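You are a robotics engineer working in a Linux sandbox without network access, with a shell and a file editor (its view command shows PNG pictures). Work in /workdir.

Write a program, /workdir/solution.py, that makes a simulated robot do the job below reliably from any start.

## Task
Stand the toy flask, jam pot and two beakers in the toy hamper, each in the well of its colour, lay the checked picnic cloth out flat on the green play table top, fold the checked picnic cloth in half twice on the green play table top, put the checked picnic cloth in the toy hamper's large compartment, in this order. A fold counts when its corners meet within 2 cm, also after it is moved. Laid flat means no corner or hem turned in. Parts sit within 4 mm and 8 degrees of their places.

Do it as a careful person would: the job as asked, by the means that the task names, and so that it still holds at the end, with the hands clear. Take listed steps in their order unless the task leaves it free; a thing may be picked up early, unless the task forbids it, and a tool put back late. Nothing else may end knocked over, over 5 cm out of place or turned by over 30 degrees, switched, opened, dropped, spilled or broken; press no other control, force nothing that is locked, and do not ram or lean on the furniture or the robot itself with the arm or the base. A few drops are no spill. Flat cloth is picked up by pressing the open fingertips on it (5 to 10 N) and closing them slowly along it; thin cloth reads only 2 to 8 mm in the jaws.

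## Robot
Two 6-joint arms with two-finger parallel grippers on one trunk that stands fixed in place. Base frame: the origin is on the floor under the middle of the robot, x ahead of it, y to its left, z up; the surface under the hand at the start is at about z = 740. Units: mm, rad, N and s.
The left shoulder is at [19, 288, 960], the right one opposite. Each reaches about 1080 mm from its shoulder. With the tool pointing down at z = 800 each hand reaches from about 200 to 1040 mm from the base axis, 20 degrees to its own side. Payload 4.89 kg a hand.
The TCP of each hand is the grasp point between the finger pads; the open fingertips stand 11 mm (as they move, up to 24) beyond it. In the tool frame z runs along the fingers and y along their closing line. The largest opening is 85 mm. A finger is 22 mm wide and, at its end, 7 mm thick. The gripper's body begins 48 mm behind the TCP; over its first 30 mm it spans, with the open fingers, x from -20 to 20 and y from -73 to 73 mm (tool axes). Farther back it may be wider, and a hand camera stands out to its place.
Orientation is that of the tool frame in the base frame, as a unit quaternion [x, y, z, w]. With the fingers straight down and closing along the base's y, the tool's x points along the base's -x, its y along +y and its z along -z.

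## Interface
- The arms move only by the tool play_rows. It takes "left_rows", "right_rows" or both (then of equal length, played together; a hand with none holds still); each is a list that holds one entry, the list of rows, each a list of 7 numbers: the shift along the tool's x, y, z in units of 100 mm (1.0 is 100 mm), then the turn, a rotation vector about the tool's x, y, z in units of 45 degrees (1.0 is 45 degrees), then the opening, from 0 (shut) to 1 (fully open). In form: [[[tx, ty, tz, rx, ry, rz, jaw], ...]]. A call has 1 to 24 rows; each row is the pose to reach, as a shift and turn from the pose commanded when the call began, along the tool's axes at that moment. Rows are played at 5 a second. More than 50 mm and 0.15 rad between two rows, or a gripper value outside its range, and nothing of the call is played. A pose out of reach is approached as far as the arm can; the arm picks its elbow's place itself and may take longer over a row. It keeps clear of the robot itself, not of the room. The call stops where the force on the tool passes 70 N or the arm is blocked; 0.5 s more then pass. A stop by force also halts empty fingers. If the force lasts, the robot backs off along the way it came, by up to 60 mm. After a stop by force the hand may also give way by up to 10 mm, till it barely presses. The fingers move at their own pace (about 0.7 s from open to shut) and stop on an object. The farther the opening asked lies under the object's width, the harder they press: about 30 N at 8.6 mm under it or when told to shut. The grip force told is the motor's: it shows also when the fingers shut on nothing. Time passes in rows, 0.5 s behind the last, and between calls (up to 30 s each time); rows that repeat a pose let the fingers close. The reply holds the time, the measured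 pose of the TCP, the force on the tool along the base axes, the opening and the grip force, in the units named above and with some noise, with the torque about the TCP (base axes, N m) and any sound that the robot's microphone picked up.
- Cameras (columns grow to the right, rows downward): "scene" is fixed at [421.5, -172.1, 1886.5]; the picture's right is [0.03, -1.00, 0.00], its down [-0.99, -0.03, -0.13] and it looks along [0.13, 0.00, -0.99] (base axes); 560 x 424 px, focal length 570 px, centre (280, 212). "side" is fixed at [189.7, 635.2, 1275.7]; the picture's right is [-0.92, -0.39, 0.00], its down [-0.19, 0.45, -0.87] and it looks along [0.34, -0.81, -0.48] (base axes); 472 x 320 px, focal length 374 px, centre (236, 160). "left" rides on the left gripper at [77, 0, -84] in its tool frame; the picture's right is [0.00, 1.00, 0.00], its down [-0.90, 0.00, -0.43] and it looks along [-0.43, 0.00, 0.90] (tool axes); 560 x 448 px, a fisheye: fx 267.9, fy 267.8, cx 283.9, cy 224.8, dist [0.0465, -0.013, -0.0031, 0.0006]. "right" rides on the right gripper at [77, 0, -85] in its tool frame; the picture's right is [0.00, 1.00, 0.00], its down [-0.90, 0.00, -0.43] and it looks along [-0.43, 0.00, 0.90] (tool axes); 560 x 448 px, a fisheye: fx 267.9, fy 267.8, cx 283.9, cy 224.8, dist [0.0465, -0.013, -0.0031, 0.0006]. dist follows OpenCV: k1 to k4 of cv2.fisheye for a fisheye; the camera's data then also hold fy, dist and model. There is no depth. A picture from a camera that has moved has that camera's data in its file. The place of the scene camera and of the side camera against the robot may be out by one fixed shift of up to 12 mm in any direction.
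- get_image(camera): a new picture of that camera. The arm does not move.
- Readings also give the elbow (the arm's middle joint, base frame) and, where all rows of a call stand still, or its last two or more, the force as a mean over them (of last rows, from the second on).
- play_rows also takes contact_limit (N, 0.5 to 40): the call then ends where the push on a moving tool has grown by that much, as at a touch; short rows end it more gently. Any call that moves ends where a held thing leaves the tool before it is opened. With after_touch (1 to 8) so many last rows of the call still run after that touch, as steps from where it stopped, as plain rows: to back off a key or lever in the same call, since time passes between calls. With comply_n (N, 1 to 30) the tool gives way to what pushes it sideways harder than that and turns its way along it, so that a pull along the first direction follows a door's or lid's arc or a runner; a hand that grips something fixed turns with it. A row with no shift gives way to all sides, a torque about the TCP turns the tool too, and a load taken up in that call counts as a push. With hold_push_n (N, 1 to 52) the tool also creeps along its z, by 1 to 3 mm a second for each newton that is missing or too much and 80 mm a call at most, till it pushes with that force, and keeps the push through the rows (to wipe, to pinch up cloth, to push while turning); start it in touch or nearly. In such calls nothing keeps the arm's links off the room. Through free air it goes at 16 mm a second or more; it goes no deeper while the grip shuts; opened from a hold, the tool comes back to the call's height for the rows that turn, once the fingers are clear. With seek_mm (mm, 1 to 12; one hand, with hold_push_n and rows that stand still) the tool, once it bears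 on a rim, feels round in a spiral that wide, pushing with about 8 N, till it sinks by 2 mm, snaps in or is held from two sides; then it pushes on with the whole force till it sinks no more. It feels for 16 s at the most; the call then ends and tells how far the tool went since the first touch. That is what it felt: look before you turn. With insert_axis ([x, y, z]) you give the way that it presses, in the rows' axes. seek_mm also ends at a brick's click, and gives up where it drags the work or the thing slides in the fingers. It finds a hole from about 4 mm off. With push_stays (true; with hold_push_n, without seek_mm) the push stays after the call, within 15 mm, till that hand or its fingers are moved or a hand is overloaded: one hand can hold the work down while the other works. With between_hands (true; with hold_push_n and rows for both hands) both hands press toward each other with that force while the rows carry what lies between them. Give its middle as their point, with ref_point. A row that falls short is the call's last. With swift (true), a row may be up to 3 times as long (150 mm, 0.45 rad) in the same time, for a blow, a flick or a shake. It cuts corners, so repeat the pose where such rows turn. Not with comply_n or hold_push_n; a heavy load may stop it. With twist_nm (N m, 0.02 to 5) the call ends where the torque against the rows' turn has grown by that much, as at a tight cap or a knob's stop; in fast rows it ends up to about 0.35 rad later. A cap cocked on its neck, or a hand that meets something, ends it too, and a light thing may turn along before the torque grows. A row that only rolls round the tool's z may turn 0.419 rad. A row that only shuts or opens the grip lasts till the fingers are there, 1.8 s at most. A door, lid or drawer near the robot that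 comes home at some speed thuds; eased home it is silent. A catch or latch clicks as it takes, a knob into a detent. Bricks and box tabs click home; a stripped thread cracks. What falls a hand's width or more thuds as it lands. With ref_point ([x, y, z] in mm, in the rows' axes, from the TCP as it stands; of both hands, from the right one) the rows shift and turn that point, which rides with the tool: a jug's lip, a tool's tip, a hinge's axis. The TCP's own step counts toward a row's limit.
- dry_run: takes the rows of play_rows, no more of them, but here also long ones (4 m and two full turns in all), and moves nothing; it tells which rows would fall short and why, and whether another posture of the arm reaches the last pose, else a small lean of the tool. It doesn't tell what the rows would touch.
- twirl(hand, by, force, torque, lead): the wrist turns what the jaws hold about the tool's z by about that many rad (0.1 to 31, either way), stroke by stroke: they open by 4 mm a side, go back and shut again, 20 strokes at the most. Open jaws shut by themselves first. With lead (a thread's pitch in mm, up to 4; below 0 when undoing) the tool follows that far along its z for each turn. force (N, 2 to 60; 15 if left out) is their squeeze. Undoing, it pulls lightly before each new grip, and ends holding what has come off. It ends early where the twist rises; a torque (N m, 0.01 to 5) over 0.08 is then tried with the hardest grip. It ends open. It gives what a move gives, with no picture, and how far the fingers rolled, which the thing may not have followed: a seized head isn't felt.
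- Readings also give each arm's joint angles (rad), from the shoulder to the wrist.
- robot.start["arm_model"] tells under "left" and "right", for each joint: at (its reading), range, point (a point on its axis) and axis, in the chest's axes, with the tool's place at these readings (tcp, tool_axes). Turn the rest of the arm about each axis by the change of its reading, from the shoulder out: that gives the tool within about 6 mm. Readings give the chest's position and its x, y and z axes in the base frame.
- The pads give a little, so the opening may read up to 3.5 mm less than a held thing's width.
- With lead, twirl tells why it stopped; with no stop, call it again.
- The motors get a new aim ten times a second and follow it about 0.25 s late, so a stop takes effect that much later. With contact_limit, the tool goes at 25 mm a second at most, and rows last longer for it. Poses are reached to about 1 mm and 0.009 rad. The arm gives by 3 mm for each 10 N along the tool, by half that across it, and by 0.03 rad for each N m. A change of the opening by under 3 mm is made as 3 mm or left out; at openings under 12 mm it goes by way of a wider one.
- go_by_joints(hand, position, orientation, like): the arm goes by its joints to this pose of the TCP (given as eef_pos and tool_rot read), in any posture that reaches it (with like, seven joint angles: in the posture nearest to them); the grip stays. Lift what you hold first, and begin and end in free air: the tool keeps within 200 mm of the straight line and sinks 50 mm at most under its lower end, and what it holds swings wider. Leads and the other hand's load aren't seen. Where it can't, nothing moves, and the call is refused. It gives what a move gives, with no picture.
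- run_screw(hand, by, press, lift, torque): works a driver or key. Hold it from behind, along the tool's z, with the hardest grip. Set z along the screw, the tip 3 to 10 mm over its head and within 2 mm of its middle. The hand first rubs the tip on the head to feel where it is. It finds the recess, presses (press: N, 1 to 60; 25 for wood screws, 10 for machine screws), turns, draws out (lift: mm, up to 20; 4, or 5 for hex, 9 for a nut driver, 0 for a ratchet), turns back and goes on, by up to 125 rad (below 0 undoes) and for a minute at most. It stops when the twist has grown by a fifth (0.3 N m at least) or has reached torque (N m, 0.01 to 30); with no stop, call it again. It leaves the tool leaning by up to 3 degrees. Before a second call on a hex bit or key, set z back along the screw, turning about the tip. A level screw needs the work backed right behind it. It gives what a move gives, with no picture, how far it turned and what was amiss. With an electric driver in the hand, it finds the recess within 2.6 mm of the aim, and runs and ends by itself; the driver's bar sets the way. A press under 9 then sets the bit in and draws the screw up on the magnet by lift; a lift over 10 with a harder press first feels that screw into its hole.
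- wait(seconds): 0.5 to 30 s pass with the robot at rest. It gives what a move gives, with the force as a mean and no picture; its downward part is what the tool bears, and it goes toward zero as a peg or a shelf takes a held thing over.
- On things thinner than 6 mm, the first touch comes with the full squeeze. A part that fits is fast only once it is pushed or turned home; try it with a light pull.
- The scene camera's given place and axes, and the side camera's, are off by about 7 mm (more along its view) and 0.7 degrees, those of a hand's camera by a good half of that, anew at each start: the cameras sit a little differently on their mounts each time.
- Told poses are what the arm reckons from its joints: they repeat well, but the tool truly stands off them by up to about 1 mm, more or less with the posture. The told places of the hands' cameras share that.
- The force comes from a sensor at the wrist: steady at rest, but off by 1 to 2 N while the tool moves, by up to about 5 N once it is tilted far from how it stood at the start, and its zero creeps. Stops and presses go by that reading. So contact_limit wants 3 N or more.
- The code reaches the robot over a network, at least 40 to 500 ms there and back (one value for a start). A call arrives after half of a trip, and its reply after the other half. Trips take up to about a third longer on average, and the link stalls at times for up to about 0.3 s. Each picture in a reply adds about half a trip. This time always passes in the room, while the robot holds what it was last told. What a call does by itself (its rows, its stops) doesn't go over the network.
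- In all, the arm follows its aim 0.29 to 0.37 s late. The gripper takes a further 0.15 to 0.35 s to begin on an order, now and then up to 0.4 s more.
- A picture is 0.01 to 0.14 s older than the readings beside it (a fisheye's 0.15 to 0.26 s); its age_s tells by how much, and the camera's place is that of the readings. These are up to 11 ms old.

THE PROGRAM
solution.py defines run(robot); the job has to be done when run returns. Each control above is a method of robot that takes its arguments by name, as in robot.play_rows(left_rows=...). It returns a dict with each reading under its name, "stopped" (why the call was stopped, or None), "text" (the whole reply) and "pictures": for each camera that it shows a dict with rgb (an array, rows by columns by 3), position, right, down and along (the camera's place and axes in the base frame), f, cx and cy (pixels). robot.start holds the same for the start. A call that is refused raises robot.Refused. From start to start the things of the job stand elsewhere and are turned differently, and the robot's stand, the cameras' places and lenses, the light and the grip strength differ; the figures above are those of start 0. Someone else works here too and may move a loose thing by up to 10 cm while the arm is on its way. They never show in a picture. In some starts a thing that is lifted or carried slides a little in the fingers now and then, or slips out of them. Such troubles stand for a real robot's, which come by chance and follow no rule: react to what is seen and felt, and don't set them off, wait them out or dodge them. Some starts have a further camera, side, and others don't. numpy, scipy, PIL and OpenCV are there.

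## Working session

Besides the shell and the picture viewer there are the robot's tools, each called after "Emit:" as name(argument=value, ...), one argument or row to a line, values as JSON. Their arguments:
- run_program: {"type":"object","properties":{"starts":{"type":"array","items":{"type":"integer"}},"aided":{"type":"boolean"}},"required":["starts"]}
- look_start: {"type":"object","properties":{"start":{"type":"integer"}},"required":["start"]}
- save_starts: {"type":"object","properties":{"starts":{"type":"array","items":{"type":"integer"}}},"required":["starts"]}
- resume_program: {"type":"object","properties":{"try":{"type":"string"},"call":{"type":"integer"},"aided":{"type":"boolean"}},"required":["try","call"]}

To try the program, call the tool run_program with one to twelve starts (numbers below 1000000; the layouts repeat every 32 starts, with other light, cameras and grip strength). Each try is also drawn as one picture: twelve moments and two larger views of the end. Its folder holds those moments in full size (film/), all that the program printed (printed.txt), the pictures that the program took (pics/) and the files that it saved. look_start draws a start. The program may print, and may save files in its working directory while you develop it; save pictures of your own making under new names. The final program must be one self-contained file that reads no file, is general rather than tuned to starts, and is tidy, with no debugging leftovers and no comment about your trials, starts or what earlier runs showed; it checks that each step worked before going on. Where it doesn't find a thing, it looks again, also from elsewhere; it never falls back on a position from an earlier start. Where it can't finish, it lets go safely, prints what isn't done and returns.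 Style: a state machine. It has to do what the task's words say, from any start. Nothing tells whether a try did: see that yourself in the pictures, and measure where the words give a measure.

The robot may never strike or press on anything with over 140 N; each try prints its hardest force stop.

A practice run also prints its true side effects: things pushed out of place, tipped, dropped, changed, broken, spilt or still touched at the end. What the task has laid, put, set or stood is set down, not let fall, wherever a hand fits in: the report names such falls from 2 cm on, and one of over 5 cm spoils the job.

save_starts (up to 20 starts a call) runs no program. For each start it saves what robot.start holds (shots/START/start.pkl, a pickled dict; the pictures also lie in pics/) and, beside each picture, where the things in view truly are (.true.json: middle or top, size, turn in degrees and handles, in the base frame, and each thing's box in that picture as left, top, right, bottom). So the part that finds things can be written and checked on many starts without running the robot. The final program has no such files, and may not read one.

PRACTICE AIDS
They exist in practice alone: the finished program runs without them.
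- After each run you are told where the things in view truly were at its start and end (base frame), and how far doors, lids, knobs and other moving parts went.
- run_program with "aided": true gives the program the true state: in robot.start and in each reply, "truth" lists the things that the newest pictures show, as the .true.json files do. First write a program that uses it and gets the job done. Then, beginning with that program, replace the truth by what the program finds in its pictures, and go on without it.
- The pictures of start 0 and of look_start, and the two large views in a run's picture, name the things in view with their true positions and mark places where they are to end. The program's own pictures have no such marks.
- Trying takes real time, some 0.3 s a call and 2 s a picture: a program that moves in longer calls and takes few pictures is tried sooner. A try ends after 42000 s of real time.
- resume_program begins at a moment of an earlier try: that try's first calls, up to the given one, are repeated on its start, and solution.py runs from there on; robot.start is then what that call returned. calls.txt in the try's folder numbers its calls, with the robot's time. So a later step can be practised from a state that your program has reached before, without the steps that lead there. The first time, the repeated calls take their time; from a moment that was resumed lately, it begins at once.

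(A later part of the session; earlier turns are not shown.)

```bash
cd /workdir/dev; cat p6*.py
```

```text
# ---------------------------------------------------------------------------------------- the job

class State(Enum):
    SURVEY = "find the table and the hamper"
    STAND_TOYS = "stand the toys in their wells"
    SEE_CLOTH = "see how the cloth lies"
    LAY_FLAT = "lay the cloth out flat"
    SMOOTH = "smooth the cloth"
    UNCURL = "turn a corner of the cloth out"
    FOLD_ONCE = "fold the cloth in half"
    SLIDE = "slide the folded cloth to the table's edge"
    FOLD_TWICE = "fold the cloth in half again"
    PACK = "put the cloth in the hamper"
    CHECK = "make sure that the hamper is packed"
    DONE = "done"


class HeldToy(namedtuple("HeldToy", "toy foot axis")):
    """A toy in the right hand: its foot and its axis in the tool's axes, from the tip."""

    @classmethod
    def of(cls, sighting, pose):
        return cls(sighting.toy, (sighting.level(0) - pose.tip) @ pose.rot, sighting.axis @ pose.rot)

    def seen_from(self, pose):
        axis = pose.rot @ self.axis
        return Sighting(self.toy, pose.tip + pose.rot @ self.foot + axis * self.toy.height / 2, axis)

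    def standing(self, foot, yaw, tilt=0.0):
        """The hand's pose, or poses, that hold the toy with its foot there, upright or tilted."""
        lean = np.arctan2(-self.axis[0], -self.axis[2])
        pose = Pose(foot, yaw, (lean - np.sign(lean) * tilt) * heading(yaw), 2 * self.toy.radius - 5)
        return pose.shifted(-pose.rot @ self.foot)

    def lying(self, spot, top_bearing):
        """The hand's pose, or poses, that lay the toy on its side at the spot."""
        return self.standing(spot + self.toy.radius * UP, wrap(top_bearing + np.pi * (self.axis[0] > 0)), np.pi / 2)


class Job:
    """The state machine: each state's method looks, acts once and returns the next state."""

    MOST_VISITS = {State.SURVEY: 8, State.STAND_TOYS: 24, State.SEE_CLOTH: 250, State.LAY_FLAT: 40, State.SMOOTH: 70,
                   State.UNCURL: 50, State.SLIDE: 30}
    MOST_TROUBLES_IN_A_ROW, TROUBLES_BEFORE_REFOLDING = 9, 3
    TOY_CARRY_Z = TABLE_Z + 63

    def __init__(self, robot):
        self.arms = Arms(robot)
        self.first_views = [View(picture, np.zeros(6)) for name, picture in robot.start["pictures"].items() if name != "side"]
        self.room = self.cloth = self.cloth_place = None
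        self.toy_taken_at = None
        self.tried, self.shares, self.smoothed, self.uncurled = [], [], [], []
        self.folds_begun, self.cloth_steps_done = 0, 0
        self.overrun, self.lengths = -1.0, None
        self.visits = Counter()

    def work(self):
        state, troubles = State.SURVEY, Counter()
        while state is not State.DONE:
            self.visits[state] += 1
            if self.visits[state] > self.MOST_VISITS.get(state, 10) or troubles[state] >= self.MOST_TROUBLES_IN_A_ROW:
                break
            if state is not State.SEE_CLOTH: print("==", state.name)  #DBG
            try:
                troubles[state], state = 0, getattr(self, state.name.lower())()
            except Trouble as trouble:
                print(f"While trying to {state.value}: {trouble}")
                self.let_go()
                if state not in (State.SURVEY, State.STAND_TOYS):
                    troubles[state] += 1
                    if troubles[state] % self.TROUBLES_BEFORE_REFOLDING == 0:
                        self.folds_begun = 0
                    state = State.SEE_CLOTH
        self.let_go()

    def steps_left(self):
        toys_stand = self.room and len(self.room.stood) == len(TOYS)
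        cloth_steps = [State.LAY_FLAT, State.FOLD_ONCE, State.FOLD_TWICE, State.PACK]
        return [State.STAND_TOYS] * (not toys_stand) + cloth_steps[self.cloth_steps_done:]

    # ------------------------------------------------------------------------------------ moving about

    def travel(self, goals, height=TRAVEL_Z):
        stations = self.room.way(self.arms.poses(), goals, height)
        if stations is None:
            raise Trouble("there is no free way for the hands")
        self.arms.move(*stations)

    def look_at(self, point, *viewpoint):
        self.travel({LEFT: PARKED[LEFT], RIGHT: self.room.viewpoint(point, *viewpoint)})
        return self.arms.look()

    def lift(self, hands, height, opening):
        """Opens the hands, so that neither finger sinks, and draws them back along their fingers."""
        poses = {hand: pose.but(opening=opening).shifted(max(opening - pose.opening, 0) / 2 * abs(pose.rot[2, 1]) * UP)
                 for hand, pose in self.arms.poses(hands).items()}
        with suppress(Trouble):
            self.arms.move(poses, {}, {hand: pose.shifted(-height * pose.rot[:, 2]) for hand, pose in poses.items()}, step=20)

    def let_go(self):
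        """Puts down whatever the hands hold and takes them out of the way."""
        for step in (self.put_toy_back, self.put_cloth_down, self.open_hands, lambda: self.travel(PARKED)):
            try:
                if self.room:
                    step()
            except Trouble as trouble:
                print(f"While letting go: {trouble}")

    def open_hands(self):
        shut = [hand for hand in HANDS if self.arms.asked[hand] < 40]
        if shut:
            self.lift(shut, 20, 44.0)

    # ------------------------------------------------------------------------------------ the room

    def survey(self):
        """Finds the table and the hamper, and from the wells how the right camera sits on its mount."""
        views, self.first_views = self.first_views or [self.arms.look(name) for name in ("scene", *HANDS)], None
        table = find_table(views)
        hampers = [(view, find_hamper(view, table)) for view in views] if table else []
        hampers = [(norm(view.position - at(found.origin, TABLE_Z)), found) for view, found in hampers if found]
        if not hampers:
            self.arms.move({hand: pose.shifted((-25, 25, 25)) for hand, pose in self.arms.poses().items()})
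            raise Trouble("the table and the hamper are not in sight")
        self.room = room = Room(table, min(hampers, key=lambda entry: entry[0])[1])
        sights = []
        for spot, distance, yaw in (((WELL_ROW_X, 0), 215, -0.4), ((WELL_ROW_X, 0), 215, 1.9), ((0, -60), 340, 1.57)):
            view = self.look_at(at(room.hamper.world(spot), WELL_RIM_Z), distance + 15 * (self.visits[State.SURVEY] - 1), yaw)
            room.hamper = find_hamper(view, table) or room.hamper
            sights.append((view, room.hamper))
        self.arms.mount_error, room.hamper = calibrate(sights, room.hamper)
        overview = self.look_at(at(table.world((-40, -100)), TABLE_Z), 440)
        closer = find_table([overview, *(view for view, _ in sights)])
        room.table = closer if closer and norm(closer.origin - table.origin) < 50 else table
        KEEP.update(cal=self.arms.mount_error, hamper=tuple(room.hamper))  #DBG
        return State.STAND_TOYS

    def follow_hamper(self, view):
        """Takes over the hamper's place from its wells, else from its outline; tells whether it was moved far."""
        room = self.room
        wells = {toy: find_well(view, toy, room.hamper) for toy in TOYS if toy not in room.stood}
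        if all(found is None for found in wells.values()):
            wells = {toy: self.seat_of(toy, view) for toy in room.stood}
        shifts = [found[:2] - room.hamper.world(toy.well) for toy, found in wells.items() if found is not None]
        print("hamper", np.round(shifts, 1).tolist())  #DBG
        if shifts:
            shift = np.median(shifts, axis=0)
            room.hamper = Frame(room.hamper.origin + shift * ramp(norm(shift), 0.0, 2.0), room.hamper.yaw)
            return False
        seen = find_hamper(view, room.table)
        if seen is None:
            raise Trouble("the hamper is not in sight")
        print("hamper outline", seen.origin - room.hamper.origin, np.degrees(seen.yaw - room.hamper.yaw).round(1))  #DBG
        moved = norm(seen.origin - room.hamper.origin) + 100 * abs(seen.yaw - room.hamper.yaw) > 8
        if moved:
            room.hamper = seen
        return moved

    # ------------------------------------------------------------------------------------ the toys

    def stand_toys(self):
        waiting = [toy for toy in TOYS if toy not in self.room.stood]
        if not waiting:
            return State.SEE_CLOTH
        toy = min(waiting, key=lambda toy: self.visits[toy] // 4)
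        self.visits[toy] += 1
        if toy not in self.room.loose:
            self.search_toy(toy)
        elif self.room.loose[toy].upright:
            self.put_in_well(self.room.loose.pop(toy))
        else:
            self.stand_up(self.room.loose.pop(toy))
        return State.STAND_TOYS

    def search_toy(self, wanted):
        """Looks from one place after another till the toy is seen, noting the other toys on the way."""
        room = self.room
        room.loose = {}
        for spot, yaw, aslant in (((20, -180), 1.57, 0.42), ((0, 0), 0.1, 0.1), ((40, -180), 0.0, 0.42), ((190, -40), 0.0, 0.3),
                                  ((-40, -420), 0.0, 0.3), ((180, -420), 0.0, 0.3), ((0, 0), 1.57, 0.42)):
            view = self.look_at(at(room.hamper.world(spot), WELL_RIM_Z), 330, yaw, aslant)
            if aslant < 0.2:
                self.follow_hamper(view)
                room.stood += [toy for toy in TOYS if toy not in room.stood and self.is_in_well(toy, view)]
            found = [find_toy(view, toy, room.table, room.hamper) for toy in TOYS if toy not in (*room.stood, *room.loose)]
            room.loose.update({sighting.toy: sighting for sighting in found if sighting})
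            if wanted in (*room.stood, *room.loose):
                return
        raise Trouble(f"the {wanted.name} is not in sight")

    def seat_of(self, toy, view):
        """The toy's middle, if the view shows it standing in its well; else None."""
        expected = self.room.in_well(toy)
        seen = expected.fitted(view, LEVEL_AXES)
        print("in well", toy.name, norm(seen.middle - expected.middle).round(1), round(seen.likeness(view, view.colour(toy.colour)), 2))  #DBG
        if norm(seen.middle - expected.middle) < 5 and seen.likeness(view, view.colour(toy.colour)) > 0.6:
            return seen.middle
        return None

    def is_in_well(self, toy, view):
        return self.seat_of(toy, view) is not None

    def toy_grip(self, sighting, purposes):
        """The best pose to take the toy in, and a function that gives the pose to put it down in once it is held.

        Each purpose gives a choice of such poses for a held toy; the first that can be served is taken.
        """
        room, toy = self.room, sighting.toy
        away = bearing(sighting.middle - ARM_BASE[RIGHT])
        turns = np.arange(-2.4, 2.5, 0.2) if sighting.upright else wrap(bearing(sighting.axis) - away + np.array([0, np.pi]))
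        yaw, lean = (grid.ravel() for grid in np.meshgrid(away + turns, np.arange(-1.1, 1.11, 0.1)))
        grips = Pose(sighting.level(toy.grip_at), yaw, lean[:, None] * heading(yaw), 2 * toy.radius + 18)
        grips = grips.shifted((10 if sighting.upright else 6) * grips.rot[..., 2])
        slack = np.minimum(room.slack(RIGHT, grips), room.slack(RIGHT, grips.shifted(70 * UP)))
        ideal = np.zeros(2) if sighting.upright else -np.pi / 4 * sighting.axis[:2]
        costs = 2 * norm(grips.lean - ideal) + 0.1 * np.abs(yaw - np.pi / 2) - ramp(slack, 0, 15)
        for places, index in product(purposes, sorted(np.flatnonzero(slack > 0), key=costs.__getitem__)[:80]):
            ends = places(HeldToy.of(sighting, grips[index]))
            free = np.minimum(room.slack(RIGHT, ends.shifted(4 * UP)), room.slack(RIGHT, ends.shifted(60 * UP))) > 0
            if free.any():
                return grips[index], lambda held: places(held)[tuple(np.argwhere(free)[0])]
        raise Trouble(f"the {toy.name} can't be reached")

    def take_toy(self, sighting, *purposes):
        """Takes the toy, looking again from above it and once more before the jaws shut."""
        arms, toy = self.arms, sighting.toy
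        for _ in range(3):
            grip, place = self.toy_grip(sighting, purposes)
            self.travel({RIGHT: grip.shifted(UP * (toy.height - toy.grip_at + 35))})
            seen, sighting = sighting, find_toy(arms.look(), toy, self.room.table, self.room.hamper)
            if sighting is None or sighting.upright != seen.upright:
                raise Trouble(f"the {toy.name} is not where it was")
            if norm(sighting.level(0) - seen.level(0)) < 5:
                break
        grip = grip.shifted(sighting.middle - seen.middle)
        touched = arms.move({RIGHT: grip.but(tip=at(grip.tip, arms.pose(RIGHT).tip[2] - 10))}, {RIGHT: grip}, contact_limit=6)
        view = arms.look()
        seen = sighting.fitted(view, LEVEL_AXES)
        print("take", toy.name, "lean %.1f" % norm(grip.lean), seen.middle - sighting.middle, round(seen.likeness(view, view.colour(toy.colour)), 2))  #DBG
        if touched or norm(seen.middle - sighting.middle) > 4 or seen.likeness(view, view.colour(toy.colour)) < 0.5:
            raise Trouble(f"the {toy.name} is not between the jaws")
        self.toy_taken_at = grip.but(opening=2 * toy.radius - 5)
        arms.move({RIGHT: self.toy_taken_at}, hold=2)
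        if abs(arms.width(RIGHT) - 2 * toy.radius) > 3.8:
            raise Trouble(f"the jaws did not shut on the {toy.name}")
        return HeldToy.of(seen.fitted(arms.look(), LEVEL_AXES), arms.pose(RIGHT)), place

    def after_sliding(self, held, view):
        """The held toy as it now sits in the jaws."""
        pose = self.arms.pose(RIGHT)
        seen = held.seen_from(pose).fitted(view, np.eye(3), pose.rot[:, 1])
        if seen.likeness(view, view.colour(held.toy.colour)) < 0.4:
            raise Trouble(f"the {held.toy.name} has shifted in the jaws")
        now = HeldToy.of(seen, pose)
        print("slid", now.foot - held.foot, (now.axis - held.axis)[0] * 57 // 1)  #DBG
        return now if norm((now.foot - held.foot) / (2.0, 2.0, 3.0)) > 1 else held

    def put_in_well(self, sighting):
        arms, room, toy = self.arms, self.room, sighting.toy
        turns = np.array([1.57, 1.3, 1.85, -1.57])
        held, place = self.take_toy(sighting, lambda held: held.standing(room.in_well(toy).level(0), room.hamper.yaw + turns))
        above = (self.TOY_CARRY_Z - HAMPER_FLOOR_Z) * UP
        for reach in (1.3, 2.6, 2.0):
            for _ in range(3):
                beside = place(held).shifted(above + at(48 * heading(room.hamper.yaw), 0))
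                self.travel({RIGHT: room.reaching(RIGHT, beside)}, beside.tip[2])
                view = arms.look()
                if not self.follow_hamper(view):
                    break
            held = self.after_sliding(held, view)
            if self.feel_for_well(place(held), above, reach):
                break
        else:
            raise Trouble(f"the {toy.name} does not go into its well")
< truncated lines 278-655 >
...for station in (above, ends))
        self.arms.move(low, {}, ends, step=5, hold=1)
        if self.room.table.beyond(TABLE_HALF, corner) < 0:
            self.arms.move(ends, hold=6, hold_push_n=5)
        print("swept", TID(corner - 8 * outward), int(-self.cloth.depth(corner)), [(round(self.arms.pose(h).tip[2] - 740, 1), round(float(norm(ends[h].lean)), 1)) for h in ends])  #DBG
        self.lift(ends, 40, 0.0)
        return State.SEE_CLOTH

    def strokes(self, spots, shifts):
        """Poses of shut fingertips just above one or two spots of the cloth and their poses after the shifts, or None."""
        room, line = self.room, bearing(spots[1] - spots[0] if len(spots) == 2 else shifts[0])
        sites = [[Site(at(spot, TABLE_Z + 8), line + skew, 0.2 * abs(skew)) for skew in (0, -0.8, 0.8, 1.57)] for spot in spots]
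        ways = [grips for hands in permutations(HANDS, len(spots)) for grips in room.grips(dict(zip(hands, sites)), 0.0)]
        for poses in map(poses_of, sorted(ways, key=lambda grips: sum(grip.cost for grip in grips.values()))):
            ends = {hand: room.reaching(hand, poses[hand].shifted(at(shift, 0))) for hand, shift in zip(poses, shifts)}
            if room.is_clear({**PARKED, **poses}, [ends]) and room.way(self.arms.poses(), poses, TRAVEL_Z):
                return poses, ends
        return None

    # ------------------------------------------------------------------------------------ folding and packing

    def fold_once(self):
        """Lifts the cloth by a ridge along one of its middle lines, so that its halves hang together, and lays it."""
        plans = []
        for left, right in zip(self.cloth.middles, np.roll(self.cloth.middles, 2, axis=0)):
            start, inward = Frame((left + right) / 2, bearing(left_of(right - left))), 15 * unit(right - left)
            sites = [[Site(at(spot, TABLE_Z + 8), start.yaw, 0.0)] for spot in (left + inward, right - inward)]
            ways = [way for order in permutations(sites) for way in self.room.grips(dict(zip(HANDS, order)), FOLD_PINCH)]
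            plans.append(self.room.plan_on_table(ways, start, FOLD_HOLD))
        plan = min(filter(None, plans), key=lambda plan: plan.cost, default=None)
        if plan is None:
            return State.LAY_FLAT
        print("plan cost %.1f swing %.1f lead %d" % (plan.cost, plan.swing, np.degrees(plan.goal.yaw)), plan.goal.origin, "end leans", [round(float(norm(p.lean)), 1) for p in plan.lay[-1].values()])  #DBG
        self.look_at(at(self.cloth.centre - (110, 0), TABLE_Z), 380, 0.0, 0.75); print("oblique")  #DBG
        self.pinch(plan.grips, 8, upright=True)
        self.carry(plan.carry[:1], 22)
        self.carry(plan.carry[1:], 22)
        self.folds_begun, self.cloth_place = 1, plan.goal.world((-CLOTH_SIDE / 4, 0))
        self.arms.move(*plan.lay, step=21)
        self.lift(HANDS, 35, 30.0)
        return State.SEE_CLOTH

    def is_folded(self, cloth, folds):
        """Layers that lie askew on each other make the outline larger than its share of the cloth's sides."""
        parts = np.roll([1.0, 0.5, 1.0, 0.5], cloth.sides.argmax()) if folds == 1 else 0.5
        excess = cloth.sides / parts - CLOTH_SIDE
        overhangs = self.room.table.beyond(TABLE_HALF, cloth.box).max() > 0
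        return (cloth.unevenness < (24 if overhangs else 18) and excess.max() < (24 if folds == 1 else 34)
                and excess.min() > (-90 if overhangs else -28 if folds == 1 else -46))

    def is_neat(self, cloth, folds):
        """A fresh fold is held to a closer outline, and may not bulge as it does where a layer has been left behind."""
        bulge = cloth.bulge(self.look_beside(), 2 if folds == 1 else 40)
        print("neat", folds, round(float(bulge), 1))  #DBG
        excess = [bulge - 12.5, cloth.unevenness - 14] if folds == 1 else [bulge - 8.5, cloth.unevenness - 12, cloth.sides.max() - 159.5]
        return max(excess) < 3 * self.haste

    @property
    def haste(self):
        """Grows from 0 to 1 as the tries to lay the cloth flat run out."""
        return ramp(self.visits[State.LAY_FLAT], 10, 26)

    @property
    def overhang(self):
        """How far the end that is taken next may stand out over the table's edge without drooping much."""
        return FOLD_OVERHANG if self.cloth_steps_done == 3 else OPEN_END_OVERHANG

    def cloth_frame(self):
        """The frame in the middle of the folded cloth, with x away from the end that is taken next, and its half size."""
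        box = self.cloth.box
        halves = side_middles(box) - box.mean(axis=0)
        ahead = np.argmax((self.cloth_steps_done == 2) * norm(halves) + 0.1 * halves @ heading(self.room.table.yaw))
        return Frame(box.mean(axis=0), bearing(halves[ahead])), norm(halves[[ahead, ahead - 1]])

    def next_route(self, strip):
        """The cost and the stations of the next step for cloth that lies so, and how far it is drawn in on the way."""
        room = self.room
        if self.cloth_steps_done == 3:
            place = Frame(room.table.local(room.compartment.origin), room.hamper.yaw - room.table.yaw)
            return *room.stations(partial(strip.packing, place)), 0
        for drawn in (0, 50, 95):
            cost, route = room.stations(partial(strip.folding, drawn))
            if cost < 1.5:
                break
        return cost + drawn / 250, route, drawn

    def strip(self):
        """The folded cloth in the table's frame. An overhanging end doesn't show well, so it goes by the earlier lengths."""
        seen = Strip.of(self.room.table.local(self.cloth.box))
        if self.lengths is None or seen.overhang.max() < -3:
            return seen
        return seen._replace(near=seen.far + unit(seen.near - seen.far) * self.lengths[:, None])

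    def is_lined_up(self):
        """The cloth lies square to the near edge with its end close by, at a place that suits the next step."""
        strip = self.strip()
        short = (self.overhang - strip.overhang.mean(), 0)
        print("edge", self.room.table.world((-250, 0)), "overhang", strip.overhang, self.lengths)  #DBG
        return (abs(self.cloth_frame()[0].yaw - self.room.table.yaw) < 0.12 and short[0] < 50
                and strip.overhang.max() < (-3 if self.lengths is None else self.overhang + 4.5)
                and self.next_route(strip._replace(near=strip.near - short, far=strip.far - short))[0] < 2)

    def slide(self):
        """Lines the folded cloth up with the near edge; once it is, pushes its end out as far as it bears itself."""
        room, strip = self.room, self.strip()
        start, half = self.cloth_frame()
        if self.is_lined_up():
            self.lengths = norm(strip.far - strip.near)
            start = start._replace(yaw=room.table.yaw + bearing(left_of(strip.near[1] - strip.near[0])))
            places = [room.table.local(start.origin) - (self.overhang - self.overrun - strip.overhang.mean(), 0)]
        else:
            if self.lengths is not None:
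                self.overrun = float(np.clip(strip.overhang.mean() - self.overhang, 0, 3))
            self.lengths = None
            corners = (half + (0, 4)) * list(product((-1, 1), repeat=2)) + (half[0] - self.overhang - TABLE_HALF[0], 0)
            costs = {y: self.next_route(Strip.of(corners + (0, y)))[0] for y in (0, -20, 15, 30, 45, -40, -70, -110)}
            places = [(half[0] + 12 - TABLE_HALF[0], y) for y in sorted(costs, key=lambda y: costs[y] + abs(y) / 300)
                      if costs[y] < 2]
        stations, place = self.sliding_plan(start, half[0] - 50 if self.cloth_steps_done == 2 else 0, places)
        print("slide", np.array(place), start.origin - room.table.world(place), round(float(start.yaw), 2), [" ".join("%d" % round(10 * norm(s[h].lean)) for s in stations) for h in stations[0]])  #DBG
        self.reach_cloth({hand: pose.shifted(2 * UP) for hand, pose in stations[0].items()})
        self.arms.move(*[stations[0]] * 5, *stations, step=14 if self.lengths is None else 7, hold=1, hold_push_n=7)
        self.cloth_place = room.table.world((half[0] - TABLE_HALF[0], place[1]))
        self.lift(stations[0], 30, 65.0)
        return State.SEE_CLOTH

    def sliding_plan(self, start, spread, places):
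        """The stations of the best slide to one of the places, and that place; with no spread one hand does it."""
        room, plans = self.room, []
        for place, beside in product(places, (0, 35) if spread else (0,)):
            spots, goal = list({(-spread, beside), (spread, beside)}), Frame(room.table.world(place), room.table.yaw)
            for yaw in (start.yaw, start.yaw - 2 * np.pi * np.sign(start.yaw) / len(spots)):
                plans += [(*way, place) for way in room.slides(spots, start._replace(yaw=yaw), goal)]
            if any(cost < 1.5 for cost, *_ in plans):
                break
        if not plans:
            raise Trouble("the cloth is out of the hands' reach")
        return min(plans, key=lambda plan: plan[0])[1:]

    def scoop(self, route):
        """Takes the overhanging end by its side edges, close to the table; on a miss the hands go back the way they came."""
        arms, ahead = self.arms, at(heading(self.room.table.yaw), 0)
        above, back, close, *low = route.enter
        print("slant", [(round(float(norm(p.lean)), 1), round(float(np.arcsin(unit(p.lean) @ ahead[:2])), 2), round(float(p.yaw), 1)) for p in above.values()])  #DBG
        self.reach_cloth(above)
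        if arms.move(back, step=6, contact_limit=5):
            arms.move(above, step=8)
            raise Trouble("a finger has come down on the table's edge")
        shifts = {hand: self.feel_edge(hand, close[hand], ahead) for hand in HANDS}
        close, beside, under, *shut = (shifted(station, shifts) for station in (close, *low, *route.shut))
        if arms.move(beside, under, step=5, contact_limit=10):
            self.room.flattest_scoop = max(min(norm(pose.lean) for pose in under.values()) - 0.1, 0.6)
            arms.move(close, back, above, step=8)
            raise Trouble("a hand has met the table")
        PICS(self, "under")  #DBG
        self.lengths = None
        arms.move(*shut, hold=2)
        PICS(self, "shut")  #DBG
        if min(map(arms.width, HANDS)) < (1.4 if self.cloth_steps_done == 2 else 2.5):
            with suppress(Trouble):
                arms.move(*shut[::-1], under)
            arms.move(under, beside, back, above, step=8)
            raise Trouble("the jaws have missed a layer of the cloth")

    def feel_edge(self, hand, pose, ahead):
        """The shift that puts the hand's lower finger as close to the table's edge as the pose means it to be."""
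        gap = GRIP_OFF_EDGE - FINGER_HALF_WIDTH
        touched = self.arms.move({hand: pose.shifted((gap + 11) * ahead)}, step=1.2, hold=1, contact_limit=4)
        reached = (self.arms.pose(hand).tip - pose.tip) @ ahead
        print("felt", hand, touched, "x %.1f off %.1f" % (self.arms.pose(hand).tip[0] + 11, reached - gap), self.arms.readings[hand + "_contact_force"])  #DBG
        shift = np.clip(reached - gap - 0.5, -6, 8) * touched * ahead
        self.arms.move({hand: pose.shifted(shift)})
        return shift

    def release(self, leave, hands):
        leave = [{hand: station[hand] for hand in hands} for station in leave]
        with suppress(Trouble):
            self.arms.move(leave[0], hold=2)
        self.arms.move(leave[1], {}, {}, *leave[2:], step=8)

    def fold_twice(self):
        """Turns the near end over onto the far one, looking halfway where the far corners have slid to.

        A finger that is drawn out would drag the cloth along, so the other hand holds or pins it meanwhile.
        """
        table, strip = self.room.table, self.strip()
        _, route, drawn = self.next_route(strip)
        self.scoop(route)
        self.carry(route.lift, 15)
        expected = -drawn * heading(table.yaw)
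        shifts = dict(zip(HANDS, at(self.cloth.slid(self.arms.look(), table.world(strip.far), expected) - expected, 0)))
        print("up", drawn, TS())  #DBG
        self.folds_begun = 2
        self.cloth_place = table.world(strip.far.mean(axis=0) - (drawn + CLOTH_SIDE / 4, 0))
        land, leave = ([shifted(station, shifts) for station in part] for part in (route.land, route.leave))
        self.carry(land, 15)
        PICS(self, "down"); print("forces", [self.arms.readings[h + "_contact_force"] for h in HANDS], [(self.arms.pose(h).tip - land[-1][h].tip) for h in HANDS])  #DBG
        self.release(leave, [LEFT])
        PICS(self, "half")  #DBG
        above, close, pressing = ({LEFT: land[-1][LEFT].shifted(at(rotated((-14, -14), table.yaw), rise))} for rise in (35, 5, -13))
        self.arms.move(above, close, step=14)
        self.arms.move(pressing, step=2.5, contact_limit=4)
        print("pin", round(self.arms.pose(LEFT).tip[2] - 740, 1), self.arms.readings["left_contact_force"])  #DBG
        self.release(leave, [RIGHT])
        self.arms.move(above, step=14)
        return State.SEE_CLOTH

    def pack(self):
        """Lifts the cloth by its last fold, which leaves the corners undisturbed, and lays it in the hamper."""
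        self.see_hamper()
        cost, route, _ = self.next_route(self.strip())
        if np.isinf(cost):
            raise Trouble("there is no free way into the hamper")
        self.scoop(route)
        self.carry(route.lift[:1] * 3 + route.lift[1:-1], 16)
        self.carry(route.lift[-1:] * 2, 22)
        self.cloth_place = self.room.compartment.origin
        self.carry(route.land, 15)
        PICS(self, "down")  #DBG
        self.release(route.leave, HANDS)
        return State.CHECK

    def see_hamper(self):
        for _ in range(3):
            view = self.look_at(at(self.room.hamper.origin, HAMPER_FLOOR_Z), 300)
            if not self.follow_hamper(view):
                break
        return view

    def check(self):
        room, view = self.room, self.see_hamper()
        room.stood = [toy for toy in TOYS if room.in_well(toy).likeness(view, view.colour(toy.colour)) > 0.35]
        cloth = Cloth(view, room.table, room.hamper, HAMPER_FLOOR_Z + 6)
        print("END", TS(), [round(room.in_well(toy).likeness(view, view.colour(toy.colour)), 2) for toy in TOYS], *(("share %.2f" % cloth.share, cloth.sides.round(), "unev %.1f" % cloth.unevenness, room.compartment.local(cloth.centre)) if cloth.seen else ()))  #DBG
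        if len(room.stood) < len(TOYS):
            return State.STAND_TOYS
        inside = cloth.seen and room.compartment.beyond(COMPARTMENT_HALF, cloth.outline).max() < 8
        if inside and self.is_folded(cloth, 2) and cloth.bulge(self.look_beside(), 40) < 10 + 3 * self.haste:
            self.cloth_steps_done = 4
            return State.DONE
        self.folds_begun = 0
        return State.SEE_CLOTH


def run(robot):
    job = Job(robot)
    job.work()
    if job.steps_left():
        print("Not done: " + "; ".join(step.value for step in job.steps_left()) + ".")
```

```bash
cd /workdir/dev; sed -n 276,470p p6_job.py
```

```text
        else:
            raise Trouble(f"the {toy.name} does not go into its well")
        self.release_toy()
        if self.is_in_well(toy, arms.look()):
            room.stood.append(toy)

    def feel_for_well(self, seated, above, reach):
        """Lowers the toy gently, on the spot and then that far round it, till it sinks past the well's rim."""
        arms, rim = self.arms, (WELL_RIM_Z + 5 - HAMPER_FLOOR_Z) * UP
        arms.move({RIGHT: seated.shifted(above)}, {RIGHT: seated.shifted(rim + 4 * UP)}, step=25)
        for offset in (np.zeros(2), *reach * heading(np.arange(5) * 0.8 * np.pi + reach)):
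            aim = seated.shifted(at(offset, 0))
            arms.move({RIGHT: aim.shifted(rim)}, {}, {RIGHT: aim.shifted(-6 * UP)}, step=5, contact_limit=4)
            print("set", arms.pose(RIGHT).tip - seated.tip)  #DBG
            if arms.pose(RIGHT).tip[2] < seated.tip[2] + 7:
                return True
            arms.move({RIGHT: aim.shifted(rim)})
        return False

    def stand_up(self, sighting):
        """Stands a fallen toy on a bare part of the table; where that is out of reach, first lays it more handily."""
        room = self.room
        view = self.look_at(sighting.middle, 260)
        sighting = find_toy(view, sighting.toy, room.table, room.hamper)
        if sighting is None or sighting.upright:
            return
        grid = Map(room.table, TABLE_HALF - 20, 5.0)
        bare = np.pad(view.sample([view.green], grid.points)[0] > 0.5, 1).astype(np.uint8)
        spots = grid.points[::5, ::5][cv2.distanceTransform(bare, cv2.DIST_L2, 3)[1:-1:5, 1:-1:5] * grid.pitch > 55]
        spots = spots[np.argsort(norm(spots - sighting.middle) + norm(spots[:, :2] - HANDY_PLACE))[:12], None]
        yaws = np.array([0.0, 0.6, -0.6, 1.2, -1.2, 1.8, -1.8, 2.4, -2.4])
        homeward = bearing(ARM_BASE[RIGHT] - sighting.middle) + yaws[:5]
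        held, place = self.take_toy(sighting, lambda held: held.standing(spots, yaws), lambda held: held.lying(spots, homeward))
        self.travel({RIGHT: place(held).shifted(25 * UP)})
        self.toy_taken_at = place(self.after_sliding(held, self.arms.look()))
        self.put_toy_back()

    def put_toy_back(self):
        place, self.toy_taken_at = self.toy_taken_at, None
        if place and self.arms.width(RIGHT) > place.opening + 1:
            if norm((self.arms.pose(RIGHT).tip - place.tip)[:2]) > 15:
                self.travel({RIGHT: place.shifted(20 * UP)}, TRAVEL_Z + 15)
            self.arms.move({RIGHT: place.shifted(6 * UP)}, {RIGHT: place.shifted(-8 * UP)}, step=5, contact_limit=4)
            self.release_toy()

    def release_toy(self):
        self.toy_taken_at = None
        pose = self.arms.pose(RIGHT).but(opening=self.arms.width(RIGHT) + 9)
        self.arms.move({RIGHT: pose}, {}, {RIGHT: pose.shifted(60 * UP)}, step=25)

    # ------------------------------------------------------------------------------------ handling the cloth

    def see_cloth(self):
        """Looks at the cloth and chooses the step that its shape calls for."""
        room = self.room
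        self.cloth = cloth = self.find_cloth(360 if self.folds_begun else 440)
        if self.folds_begun == 2 and room.hamper.beyond(HAMPER_HALF, cloth.centre) < 0:
            return State.CHECK
        for folds in range(self.folds_begun, 0, -1):
            if self.is_folded(cloth, folds) and (self.cloth_steps_done > folds or self.is_neat(cloth, folds)):
                self.cloth_steps_done = 1 + folds
                ready = self.strip().overhang.min() > self.overhang - 5 and self.is_lined_up()
                return (State.FOLD_TWICE, State.PACK)[folds - 1] if ready else State.SLIDE
        self.folds_begun, self.cloth_steps_done = 0, 0
        return self.flattening_step()

    def find_cloth(self, distance):
        """The cloth as it lies now, seen whole from above."""
        room = self.room
        for spot in room.table.world([(-40, -150), (0, 130), (100, -250), (-150, -250), (150, 200)]):
            for _ in range(3):
                view = self.look_at(at(spot if self.cloth_place is None else self.cloth_place, TABLE_Z), distance)
                room.table = find_near_edge(view, room.table)
                cloth = Cloth(view, room.table, room.hamper)
                self.cloth_place = cloth.centre if cloth.seen else None
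                print("SEE", TS(), *(("share %.2f" % cloth.share, cloth.whole, cloth.sides.round(), "unev %.1f" % cloth.unevenness) if cloth.seen else ()))  #DBG
                if not cloth.seen or cloth.whole:
                    break
                distance += 40
            if cloth.seen:
                return cloth
        raise Trouble("the cloth is not in sight")

    def look_beside(self):
        """A second view from a little beside the last one, to tell heights by."""
        poses = self.arms.pose(RIGHT).shifted(at(90 * heading(np.pi * np.array([0.5, -0.5, 1.0, 0.0])), 0))
        self.travel({RIGHT: poses[np.argmax(np.minimum(self.room.slack(RIGHT, poses), 2 * Room.SPARE))]})
        return self.arms.look()

    def holding(self):
        return [hand for hand in HANDS if self.arms.asked[hand] == 0 and self.arms.width(hand) > 0.4]

    def reach_cloth(self, poses):
        """Takes the hands to the cloth and, if it lies spread or folded, makes sure that it is still there."""
        self.travel(poses)
        if self.cloth.unevenness < 14 and self.cloth.has_moved(self.arms.look()):
            raise Trouble("the cloth has been moved")

    def pinch(self, grips, push, upright=False):
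        """Presses the open fingertips on the cloth and shuts them slowly, so that a ridge rises between them.

        For a ridge that stays upright, the jaws clamp it only once the fingertips are just off the table.
        """
        arms = self.arms
        self.reach_cloth(poses_of(grips))
        for wider in (0, 8, 16):
            opening = wider + float(max(grip.pose.opening for grip in grips.values()))
            if wider:
                arms.move(*({hand: grip.pose.but(opening=opening).shifted(rise * UP) for hand, grip in grips.items()}
                            for rise in (10, 10, 0)))
            openings = [opening] * 5 + list(np.linspace(opening, 12, int(opening) // 6)[1:]) + [0.0] * 2 * (not upright)
            now = arms.poses(grips)
            with suppress(Trouble):
                arms.move(*({hand: now[hand].but(opening=jaw).shifted(grip.shift * (1 - jaw / opening))
                             for hand, grip in grips.items()} for jaw in openings), hold_push_n=push + wider / 4)
            W = [arms.width(hand) for hand in grips]  #DBG
            eased = {hand: pose.shifted((2 + ARM_GIVE * push) * UP) for hand, pose in arms.poses(grips).items()}
            with suppress(Trouble):
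                arms.move(eased, {hand: pose.but(opening=0.0) for hand, pose in eased.items()}, step=3, hold=1)
            print("pinched", W, [(hand[0], arms.width(hand), round(arms.pose(hand).tip[2] - 740, 1), round(float(norm(grips[hand].pose.lean)), 1)) for hand in grips])  #DBG
            grips = {hand: grip for hand, grip in grips.items() if hand not in self.holding()}
            if not grips:
                return
        raise Trouble("the pinch missed the cloth")

    def carry(self, stations, step, **options):
        self.arms.move(*stations, step=step, hold=1, **options)
        if len(self.holding()) < len(stations[0]):
            raise Trouble("the cloth has slipped out of the jaws")

    def open_out(self, outward, stroke):
        """Opens the jaws while they press on the cloth, which spreads the ridge; the hands give way outward."""
        poses, openings = self.arms.poses(outward), np.array([13, 13, 13, 13, 13, 20, 27, 34, 41, 48, 48])
        stations = [{hand: pose.but(opening=jaw).shifted(at(stroke * jaw / openings[-1] * heading(outward[hand]), 0))
                     for hand, pose in poses.items()} for jaw in openings]
        self.arms.move(stations[0], hold=1)
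        self.arms.move(*stations[1:], hold_push_n=5)
        print("opened", [(round(self.arms.pose(h).tip[2] - 740, 1), self.arms.readings[h + "_contact_force"][2]) for h in outward])  #DBG
        self.lift(outward, 40, openings[-1])

    def lay(self, plan):
        self.arms.move(*plan.lay[:-1], step=30)
        self.arms.move(plan.lay[-1], step=8)
        SNAP(self, "laid")  #DBG
        outward = {hand: grip.outward + plan.swing for hand, grip in plan.grips.items()}
        self.tried = [np.array([plan.lay[-1][hand].tip[:2] + 60 * heading(way) for hand, way in outward.items()])]
        self.cloth_place = plan.goal.world((-CLOTH_SIDE / 2, 0))
        self.smoothed, self.uncurled = [], []
        self.open_out(outward, CORNER_HOLD.stroke)

    def put_cloth_down(self):
        """Lowers lifted cloth onto the table; a hand that has lost its hold goes along."""
        arms, room = self.arms, self.room
        for attempt in range(3):
            poses = arms.poses()
            tips = np.array([poses[hand].tip for hand in self.holding()]).reshape(-1, 3)
            if np.all(tips[:, 2] < TABLE_Z + 25):
                return
            ways = ([{hand: room.reaching(hand, poses[hand].shifted(shift)) for hand in HANDS if arms.asked[hand] == 0}
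                     for shift in shifts] for shifts in room.ways_down(tips))
            for stations in islice((way for way in ways if room.is_clear(poses, way)), attempt, attempt + 1):
                self.cloth_place = next(iter(stations[-1].values())).tip[:2]
                with suppress(Trouble):
                    arms.move(*stations, step=25)

    # ------------------------------------------------------------------------------------ laying it flat

    def lay_flat(self):
        cloth = self.cloth
        self.shares.append(cloth.share)
        stuck = len(self.shares) > 3 and max(self.shares[-3:]) < min(self.shares[-4] + 0.05, 0.85)
        best = (-np.inf,)
        choices = [(promise - self.drawbacks(corners), corners) for promise, corners in self.choices(cloth, stuck)]
        for promise, corners in sorted(choices, key=lambda choice: -choice[0]):
            if promise > best[0]:
                for plan in self.spreading_plans(cloth, corners):
                    best = max(best, (promise - 0.25 * plan.cost, plan, corners), key=lambda entry: entry[0])
        if len(best) == 1:
            raise Trouble("no corner of the cloth can be reached")
        _, plan, corners = best
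        print("CHOSE", [(TID(k.point), int(np.degrees(k.angle)), round(k.sureness, 1)) for k in corners], "d %d" % norm(corners[0].point - corners[-1].point), "merit %.1f cost %.1f swing %.1f lead %d" % (best[0], plan.cost, plan.swing, np.degrees(plan.goal.yaw)), "out", [int(np.degrees(wrap(g.outward + plan.swing - plan.goal.yaw))) for g in plan.grips.values()], "of", [(TID(k.point), round(k.sureness, 1)) for k in cloth.corners if k.sureness > .2 or TID(k.point) != "-"])  #DBG
        self.tried.append(np.array([corner.point for corner in corners]))
        self.pinch(plan.grips, 6)
        self.carry(plan.carry[:1], 38)
        if cloth.share < 0.75:
            self.shake(plan.grips, plan.goal.yaw - plan.swing)
        self.carry(plan.carry[1:], 38)
        if len(corners) == 1:
            self.shares = []
        elif not self.is_taut_hem(corners):
            plan = self.stretch(plan, corners)
        self.lay(plan)
        return State.SEE_CLOTH

    def is_true_hem(self, corners):
```

```bash
cd /workdir/dev; sed -n 470,660p p6_job.py
```

```text
    def is_true_hem(self, corners):
        return corners[1].sureness > 0.5 or self.cloth.share > 0.75

    def is_taut_hem(self, corners):
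        """Two corners have no slack between them if they are a side's length apart, or nearly so on smoothed cloth."""
        least = 0.87 if self.cloth.share > 0.85 else 0.97
        return norm(corners[0].point - corners[1].point) > least * CLOTH_SIDE and corners[1].sureness > 0.5

    def is_wide(self, cloth):
        """Small ripples spoil the folds, so at first the outline has to hold the whole area of the cloth."""
        return cloth.share > 1.005 - 0.02 * self.haste

    def is_flat(self, cloth):
        """The outline is the whole square out to its corners, and no stripe is missing along any side."""
        return (self.is_wide(cloth) and cloth.unevenness < 15 and not self.turned_corners(cloth) and np.all(np.abs(cloth.sides - CLOTH_SIDE) < 11)
                and all(cloth.stripes_along(side)[1][-1] > CLOTH_SIDE - 1 for side in range(4)))

    def turned_corners(self, cloth, least=9.5):
        """The corners of the outline's box that the cloth falls short of by that much."""
        return [corner for corner in cloth.box if -cloth.depth(corner) > least]

    def choices(self, cloth, stuck):
        """Corners to take, singly or in pairs with the truer one first, each choice with how much it promises.

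        Hung by one corner, a heap comes down as a kite with its side corners tucked under. Hung by its apex and a
        shoulder, the kite comes down with a whole hem showing, and hung by the ends of that hem it comes down flat.
        """
        doubled = cloth.share < 0.6 and cloth.unevenness < 26
        for corner in cloth.corners:
            yield 0.15 + 0.6 * corner.sureness + norm(corner.point - cloth.centre) / 600 - 0.8 * ramp(cloth.share, 0.4, 0.5), (corner,)
        if stuck or doubled:
            return
        length, shoulders = cloth.shoulders()
        for apex, shoulder, width in shoulders:
            yield ramp(length / CLOTH_SIDE, 1.0, 1.17) * (1.3 + width / 200), (apex, shoulder)
        for pair in permutations(cloth.corners, 2):
            other, surer = sorted(pair, key=lambda corner: corner.sureness)
            span = norm(surer.point - other.point) / CLOTH_SIDE
            if 0.55 < span < 1.1:
                trust = 1.0 + surer.sureness + 0.8 * other.sureness + 0.5 * ramp(span, 0.93, 0.99)
                yield cloth.hem_between(*pair) * ramp(span, 0.35, 0.9) * trust, (surer, other)

    def drawbacks(self, corners):
        """What speaks against a choice: it has just been made, or it holds corners that are turned in.

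        The table's edge combs out only the hem that trails, so the hems of a spread cloth take turns at that.
        """
        spread = self.cloth.share > 0.8
        repeats = sum(len(points) == len(corners) and all(norm(points - corner.point).min() < 45 + 25 * spread for corner in corners)
                      for points in self.tried)
        turned = sum(norm(corner.point - point) < 45 for corner, point in product(corners, self.turned_corners(self.cloth)))
        return 1.1 * repeats + 0.5 * turned if spread else 0.6 * repeats

    def spreading_plans(self, cloth, corners):
        room, origin = self.room, np.mean([corner.point for corner in corners], axis=0)
        if len(corners) == 1:
            start, hold = Frame(origin, bearing(-corners[0].sides.sum(axis=0))), CORNER_HOLD
        else:
            line = corners[0].point - corners[1].point
            start = Frame(origin, bearing(left_of(line) * (1 if left_of(line) @ (origin - cloth.centre) > 0 else -1)))
            span = max(norm(line), CLOTH_SIDE)
            hold = hem_hold(span, 0.0, start.local(corners[0].point)[1], self.is_true_hem(corners))
            if not self.is_taut_hem(corners):
                hold = hold._replace(widen=span - norm(line), dip=0.0)
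        for order in permutations(corners):
            sites = {hand: corner_sites(cloth, corner, room.hamper, start.yaw, len(corners) == 2)
                     for hand, corner in zip((RIGHT, LEFT), order)}
            plan = room.plan_on_table(room.grips(sites, CORNER_PINCH), start, hold)
            if plan:
                yield plan

    def shake(self, hands, lead):
        """Shakes the hanging cloth, well above the toys, so that its bunches fall open."""
        poses = self.arms.poses(hands)
        for rise, way in product((90, 40), (-1, 1)):
            low, high = ({hand: self.room.reaching(hand, pose.shifted(shift)) for hand, pose in poses.items()}
                         for shift in (rise * UP, at(way * 70 * heading(lead), rise + 80)))
            if self.room.is_clear(self.arms.poses(), [low, high]):
                SNAP(self, "unshaken")  #DBG
                self.carry([low], 38)
                self.carry([high, high, low, low] * 3 + [high, low] * 3 + [low] * 2, 130, swift=True)
                self.carry([poses], 20)
                SNAP(self, "shaken")  #DBG
                return

    def stretch(self, plan, corners):
        """Draws the hands apart till the held edge is taut, which tells its length, and plans anew how to lay it."""
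        arms, room, poses = self.arms, self.room, self.arms.poses()
        line = poses[LEFT].tip - poses[RIGHT].tip
        for span, left_part in product(CLOTH_SIDE * np.array([1.16, 1.05, 0.95, 0.85]), (0.5, 0.2, 0.8)):
            wider = unit(line) * max(span - norm(line), 0)
            apart = {hand: room.reaching(hand, poses[hand].shifted(wider * part))
                     for hand, part in zip(HANDS, (left_part, left_part - 1))}
            if room.is_clear(poses, [apart]):
                break
        else:
            raise Trouble("there is no room to stretch the cloth")
        closer = {hand: pose.shifted(-SIDE[hand] * 8 * unit(line)) for hand, pose in poses.items()}
        if room.is_clear(poses, [closer]):
            arms.move(closer)
        taut = arms.move(apart, step=4, contact_limit=3.5)
        poses = arms.poses()
        line, middle = poses[LEFT].tip - poses[RIGHT].tip, (poses[LEFT].tip + poses[RIGHT].tip) / 2
        print("stretched", taut, int(norm(line)), int(span), [arms.width(hand) for hand in HANDS]); SNAP(self, "taut")  #DBG
        if len(self.holding()) < 2 or not taut and norm(line) > 1.1 * CLOTH_SIDE:
            raise Trouble("the hands do not hold one edge of the cloth")
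        arms.move({hand: pose.shifted(-SIDE[hand] * 4 * unit(line)) for hand, pose in poses.items()})
        grips = {hand: Grip(arms.pose(hand), grip.outward + plan.swing) for hand, grip in plan.grips.items()}
        start = Frame(middle[:2] + 20 * heading(plan.goal.yaw), plan.goal.yaw)
        span = norm(line) + sum(10 + 3 * grip.draw for grip in plan.grips.values())
        surer_side = left_of(heading(plan.goal.yaw - plan.swing)) @ (corners[0].point - corners[1].point)
        hold = hem_hold(span, 0.0, surer_side, self.is_true_hem(corners))._replace(lead=plan.goal.yaw, keenness=0.25)
        if better := room.plan_on_table([grips], start, hold):
            self.carry(better.carry, 30)
            return better
        excess = max(norm(plan.lay[0][LEFT].tip - plan.lay[0][RIGHT].tip) - norm(line) + 8, 0)
        lay = [shifted(station, {hand: -SIDE[hand] * excess / 2 * unit(line) for hand in HANDS}) for station in plan.lay]
        if not room.is_clear(arms.poses(), lay):
            raise Trouble("there is no room to lay the cloth")
        return plan._replace(lay=lay)

    def flaws(self):
        """The sides of a spread cloth that are yet to be drawn taut, each as its two ends and a shift for the whole.

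        Ridges shorten a side. A hem at the table's edge is drawn in by the opposite side.
        """
        cloth, table = self.cloth, self.room.table
        depths = table.local(cloth.outline)[:, 0] + TABLE_HALF[0]
        hangs = depths.min() < 4
        if cloth.share < 0.78 - 0.13 * hangs or cloth.unevenness > 32:
            return []
        ends = np.stack([cloth.tips, np.roll(cloth.tips, -1, axis=0)], axis=1)
        lengths = np.clip(norm(ends[:, 1] - ends[:, 0]), cloth.sides - 4, cloth.sides)
        shortest = CLOTH_SIDE - (9 if self.is_wide(cloth) else 4)
        flaws = [(ends[side], np.zeros(2)) for side in np.argsort(lengths) if lengths[side] < shortest]
        if hangs:
            far_side = table.local(ends.mean(axis=1))[:, 0].argmax()
            missing = CLOTH_SIDE - cloth.sides[[far_side - 1, far_side - 3]].min()
            flaws.insert(0, (ends[far_side], np.clip(missing + 18, 30, 95) * heading(table.yaw)))
        pulls = 2 if cloth.share > 0.9 else 1
        return [flaw for flaw in flaws if sum(norm(flaw[0].mean(axis=0) - place) < 80 for place in self.smoothed) < pulls]

    def curls(self):
        """The corners of a spread cloth that fall short and are yet to be swept out."""
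        if self.cloth.share < 0.92 or self.cloth.unevenness > 32:
            return []
        return [corner for corner in self.turned_corners(self.cloth, 6.0)
                if all(norm(corner - place) > 80 for place in self.uncurled)]

    def flattening_step(self):
        if self.flaws():
            return State.SMOOTH
        if self.curls():
            return State.UNCURL
        self.cloth_steps_done = int(self.is_flat(self.cloth))
        return State.FOLD_ONCE if self.cloth_steps_done else State.LAY_FLAT

    def smooth(self):
        """Presses a fingertip on each end of a side, or else of a line farther in, and draws the two apart."""
        (one, other), shift = self.flaws()[0]
        cloth, middle, along = self.cloth, (one + other) / 2, unit(other - one)
        self.smoothed.append(middle)
        for inset in (16, 40, 70, 100, 130):
            line = middle + inset * unit(cloth.centre - middle) + np.arange(-170, 171)[:, None] * along
            line = line[[cloth.depth(point) > 0 for point in line]]
            stroke = max(CLOTH_SIDE + 8 - len(line), 8) / 2 * along
            if found := self.strokes(line[[9, -10]], (shift - stroke, shift + stroke)):
                poses, apart = found
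                self.reach_cloth(poses)
                self.arms.move(*[poses] * 6, apart, step=3, hold=1, hold_push_n=5)
                print("pulled", [TID(p) for p in (one, other)], int(norm(other - one)), inset, int(norm(shift)), [(round(self.arms.pose(h).tip[2] - 740, 1), round(float(norm(poses[h].lean)), 1)) for h in HANDS])  #DBG
                self.lift(HANDS, 40, 0.0)
                return State.SEE_CLOTH
        return self.flattening_step()

    def uncurl(self):
        """Sweeps a fingertip out to a corner, just above the cloth, which turns a curl over, and presses that flat."""
        corner = self.curls()[0]
        self.uncurled.append(corner)
        outward = unit(corner - self.cloth.centre)
        found = self.strokes([corner - 58 * outward], [52 * outward])
        if not found:
            return self.flattening_step()
        above, ends = found
        self.reach_cloth(above)
        low, ends = (shifted(station, dict.fromkeys(HANDS, -3.5 * UP)) for station in (above, ends))
        self.arms.move(low, {}, ends, step=5, hold=1)
        if self.room.table.beyond(TABLE_HALF, corner) < 0:
            self.arms.move(ends, hold=6, hold_push_n=5)
        print("swept", TID(corner - 8 * outward), int(-self.cloth.depth(corner)), [(round(self.arms.pose(h).tip[2] - 740, 1), round(float(norm(ends[h].lean)), 1)) for h in ends])  #DBG
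        self.lift(ends, 40, 0.0)
```

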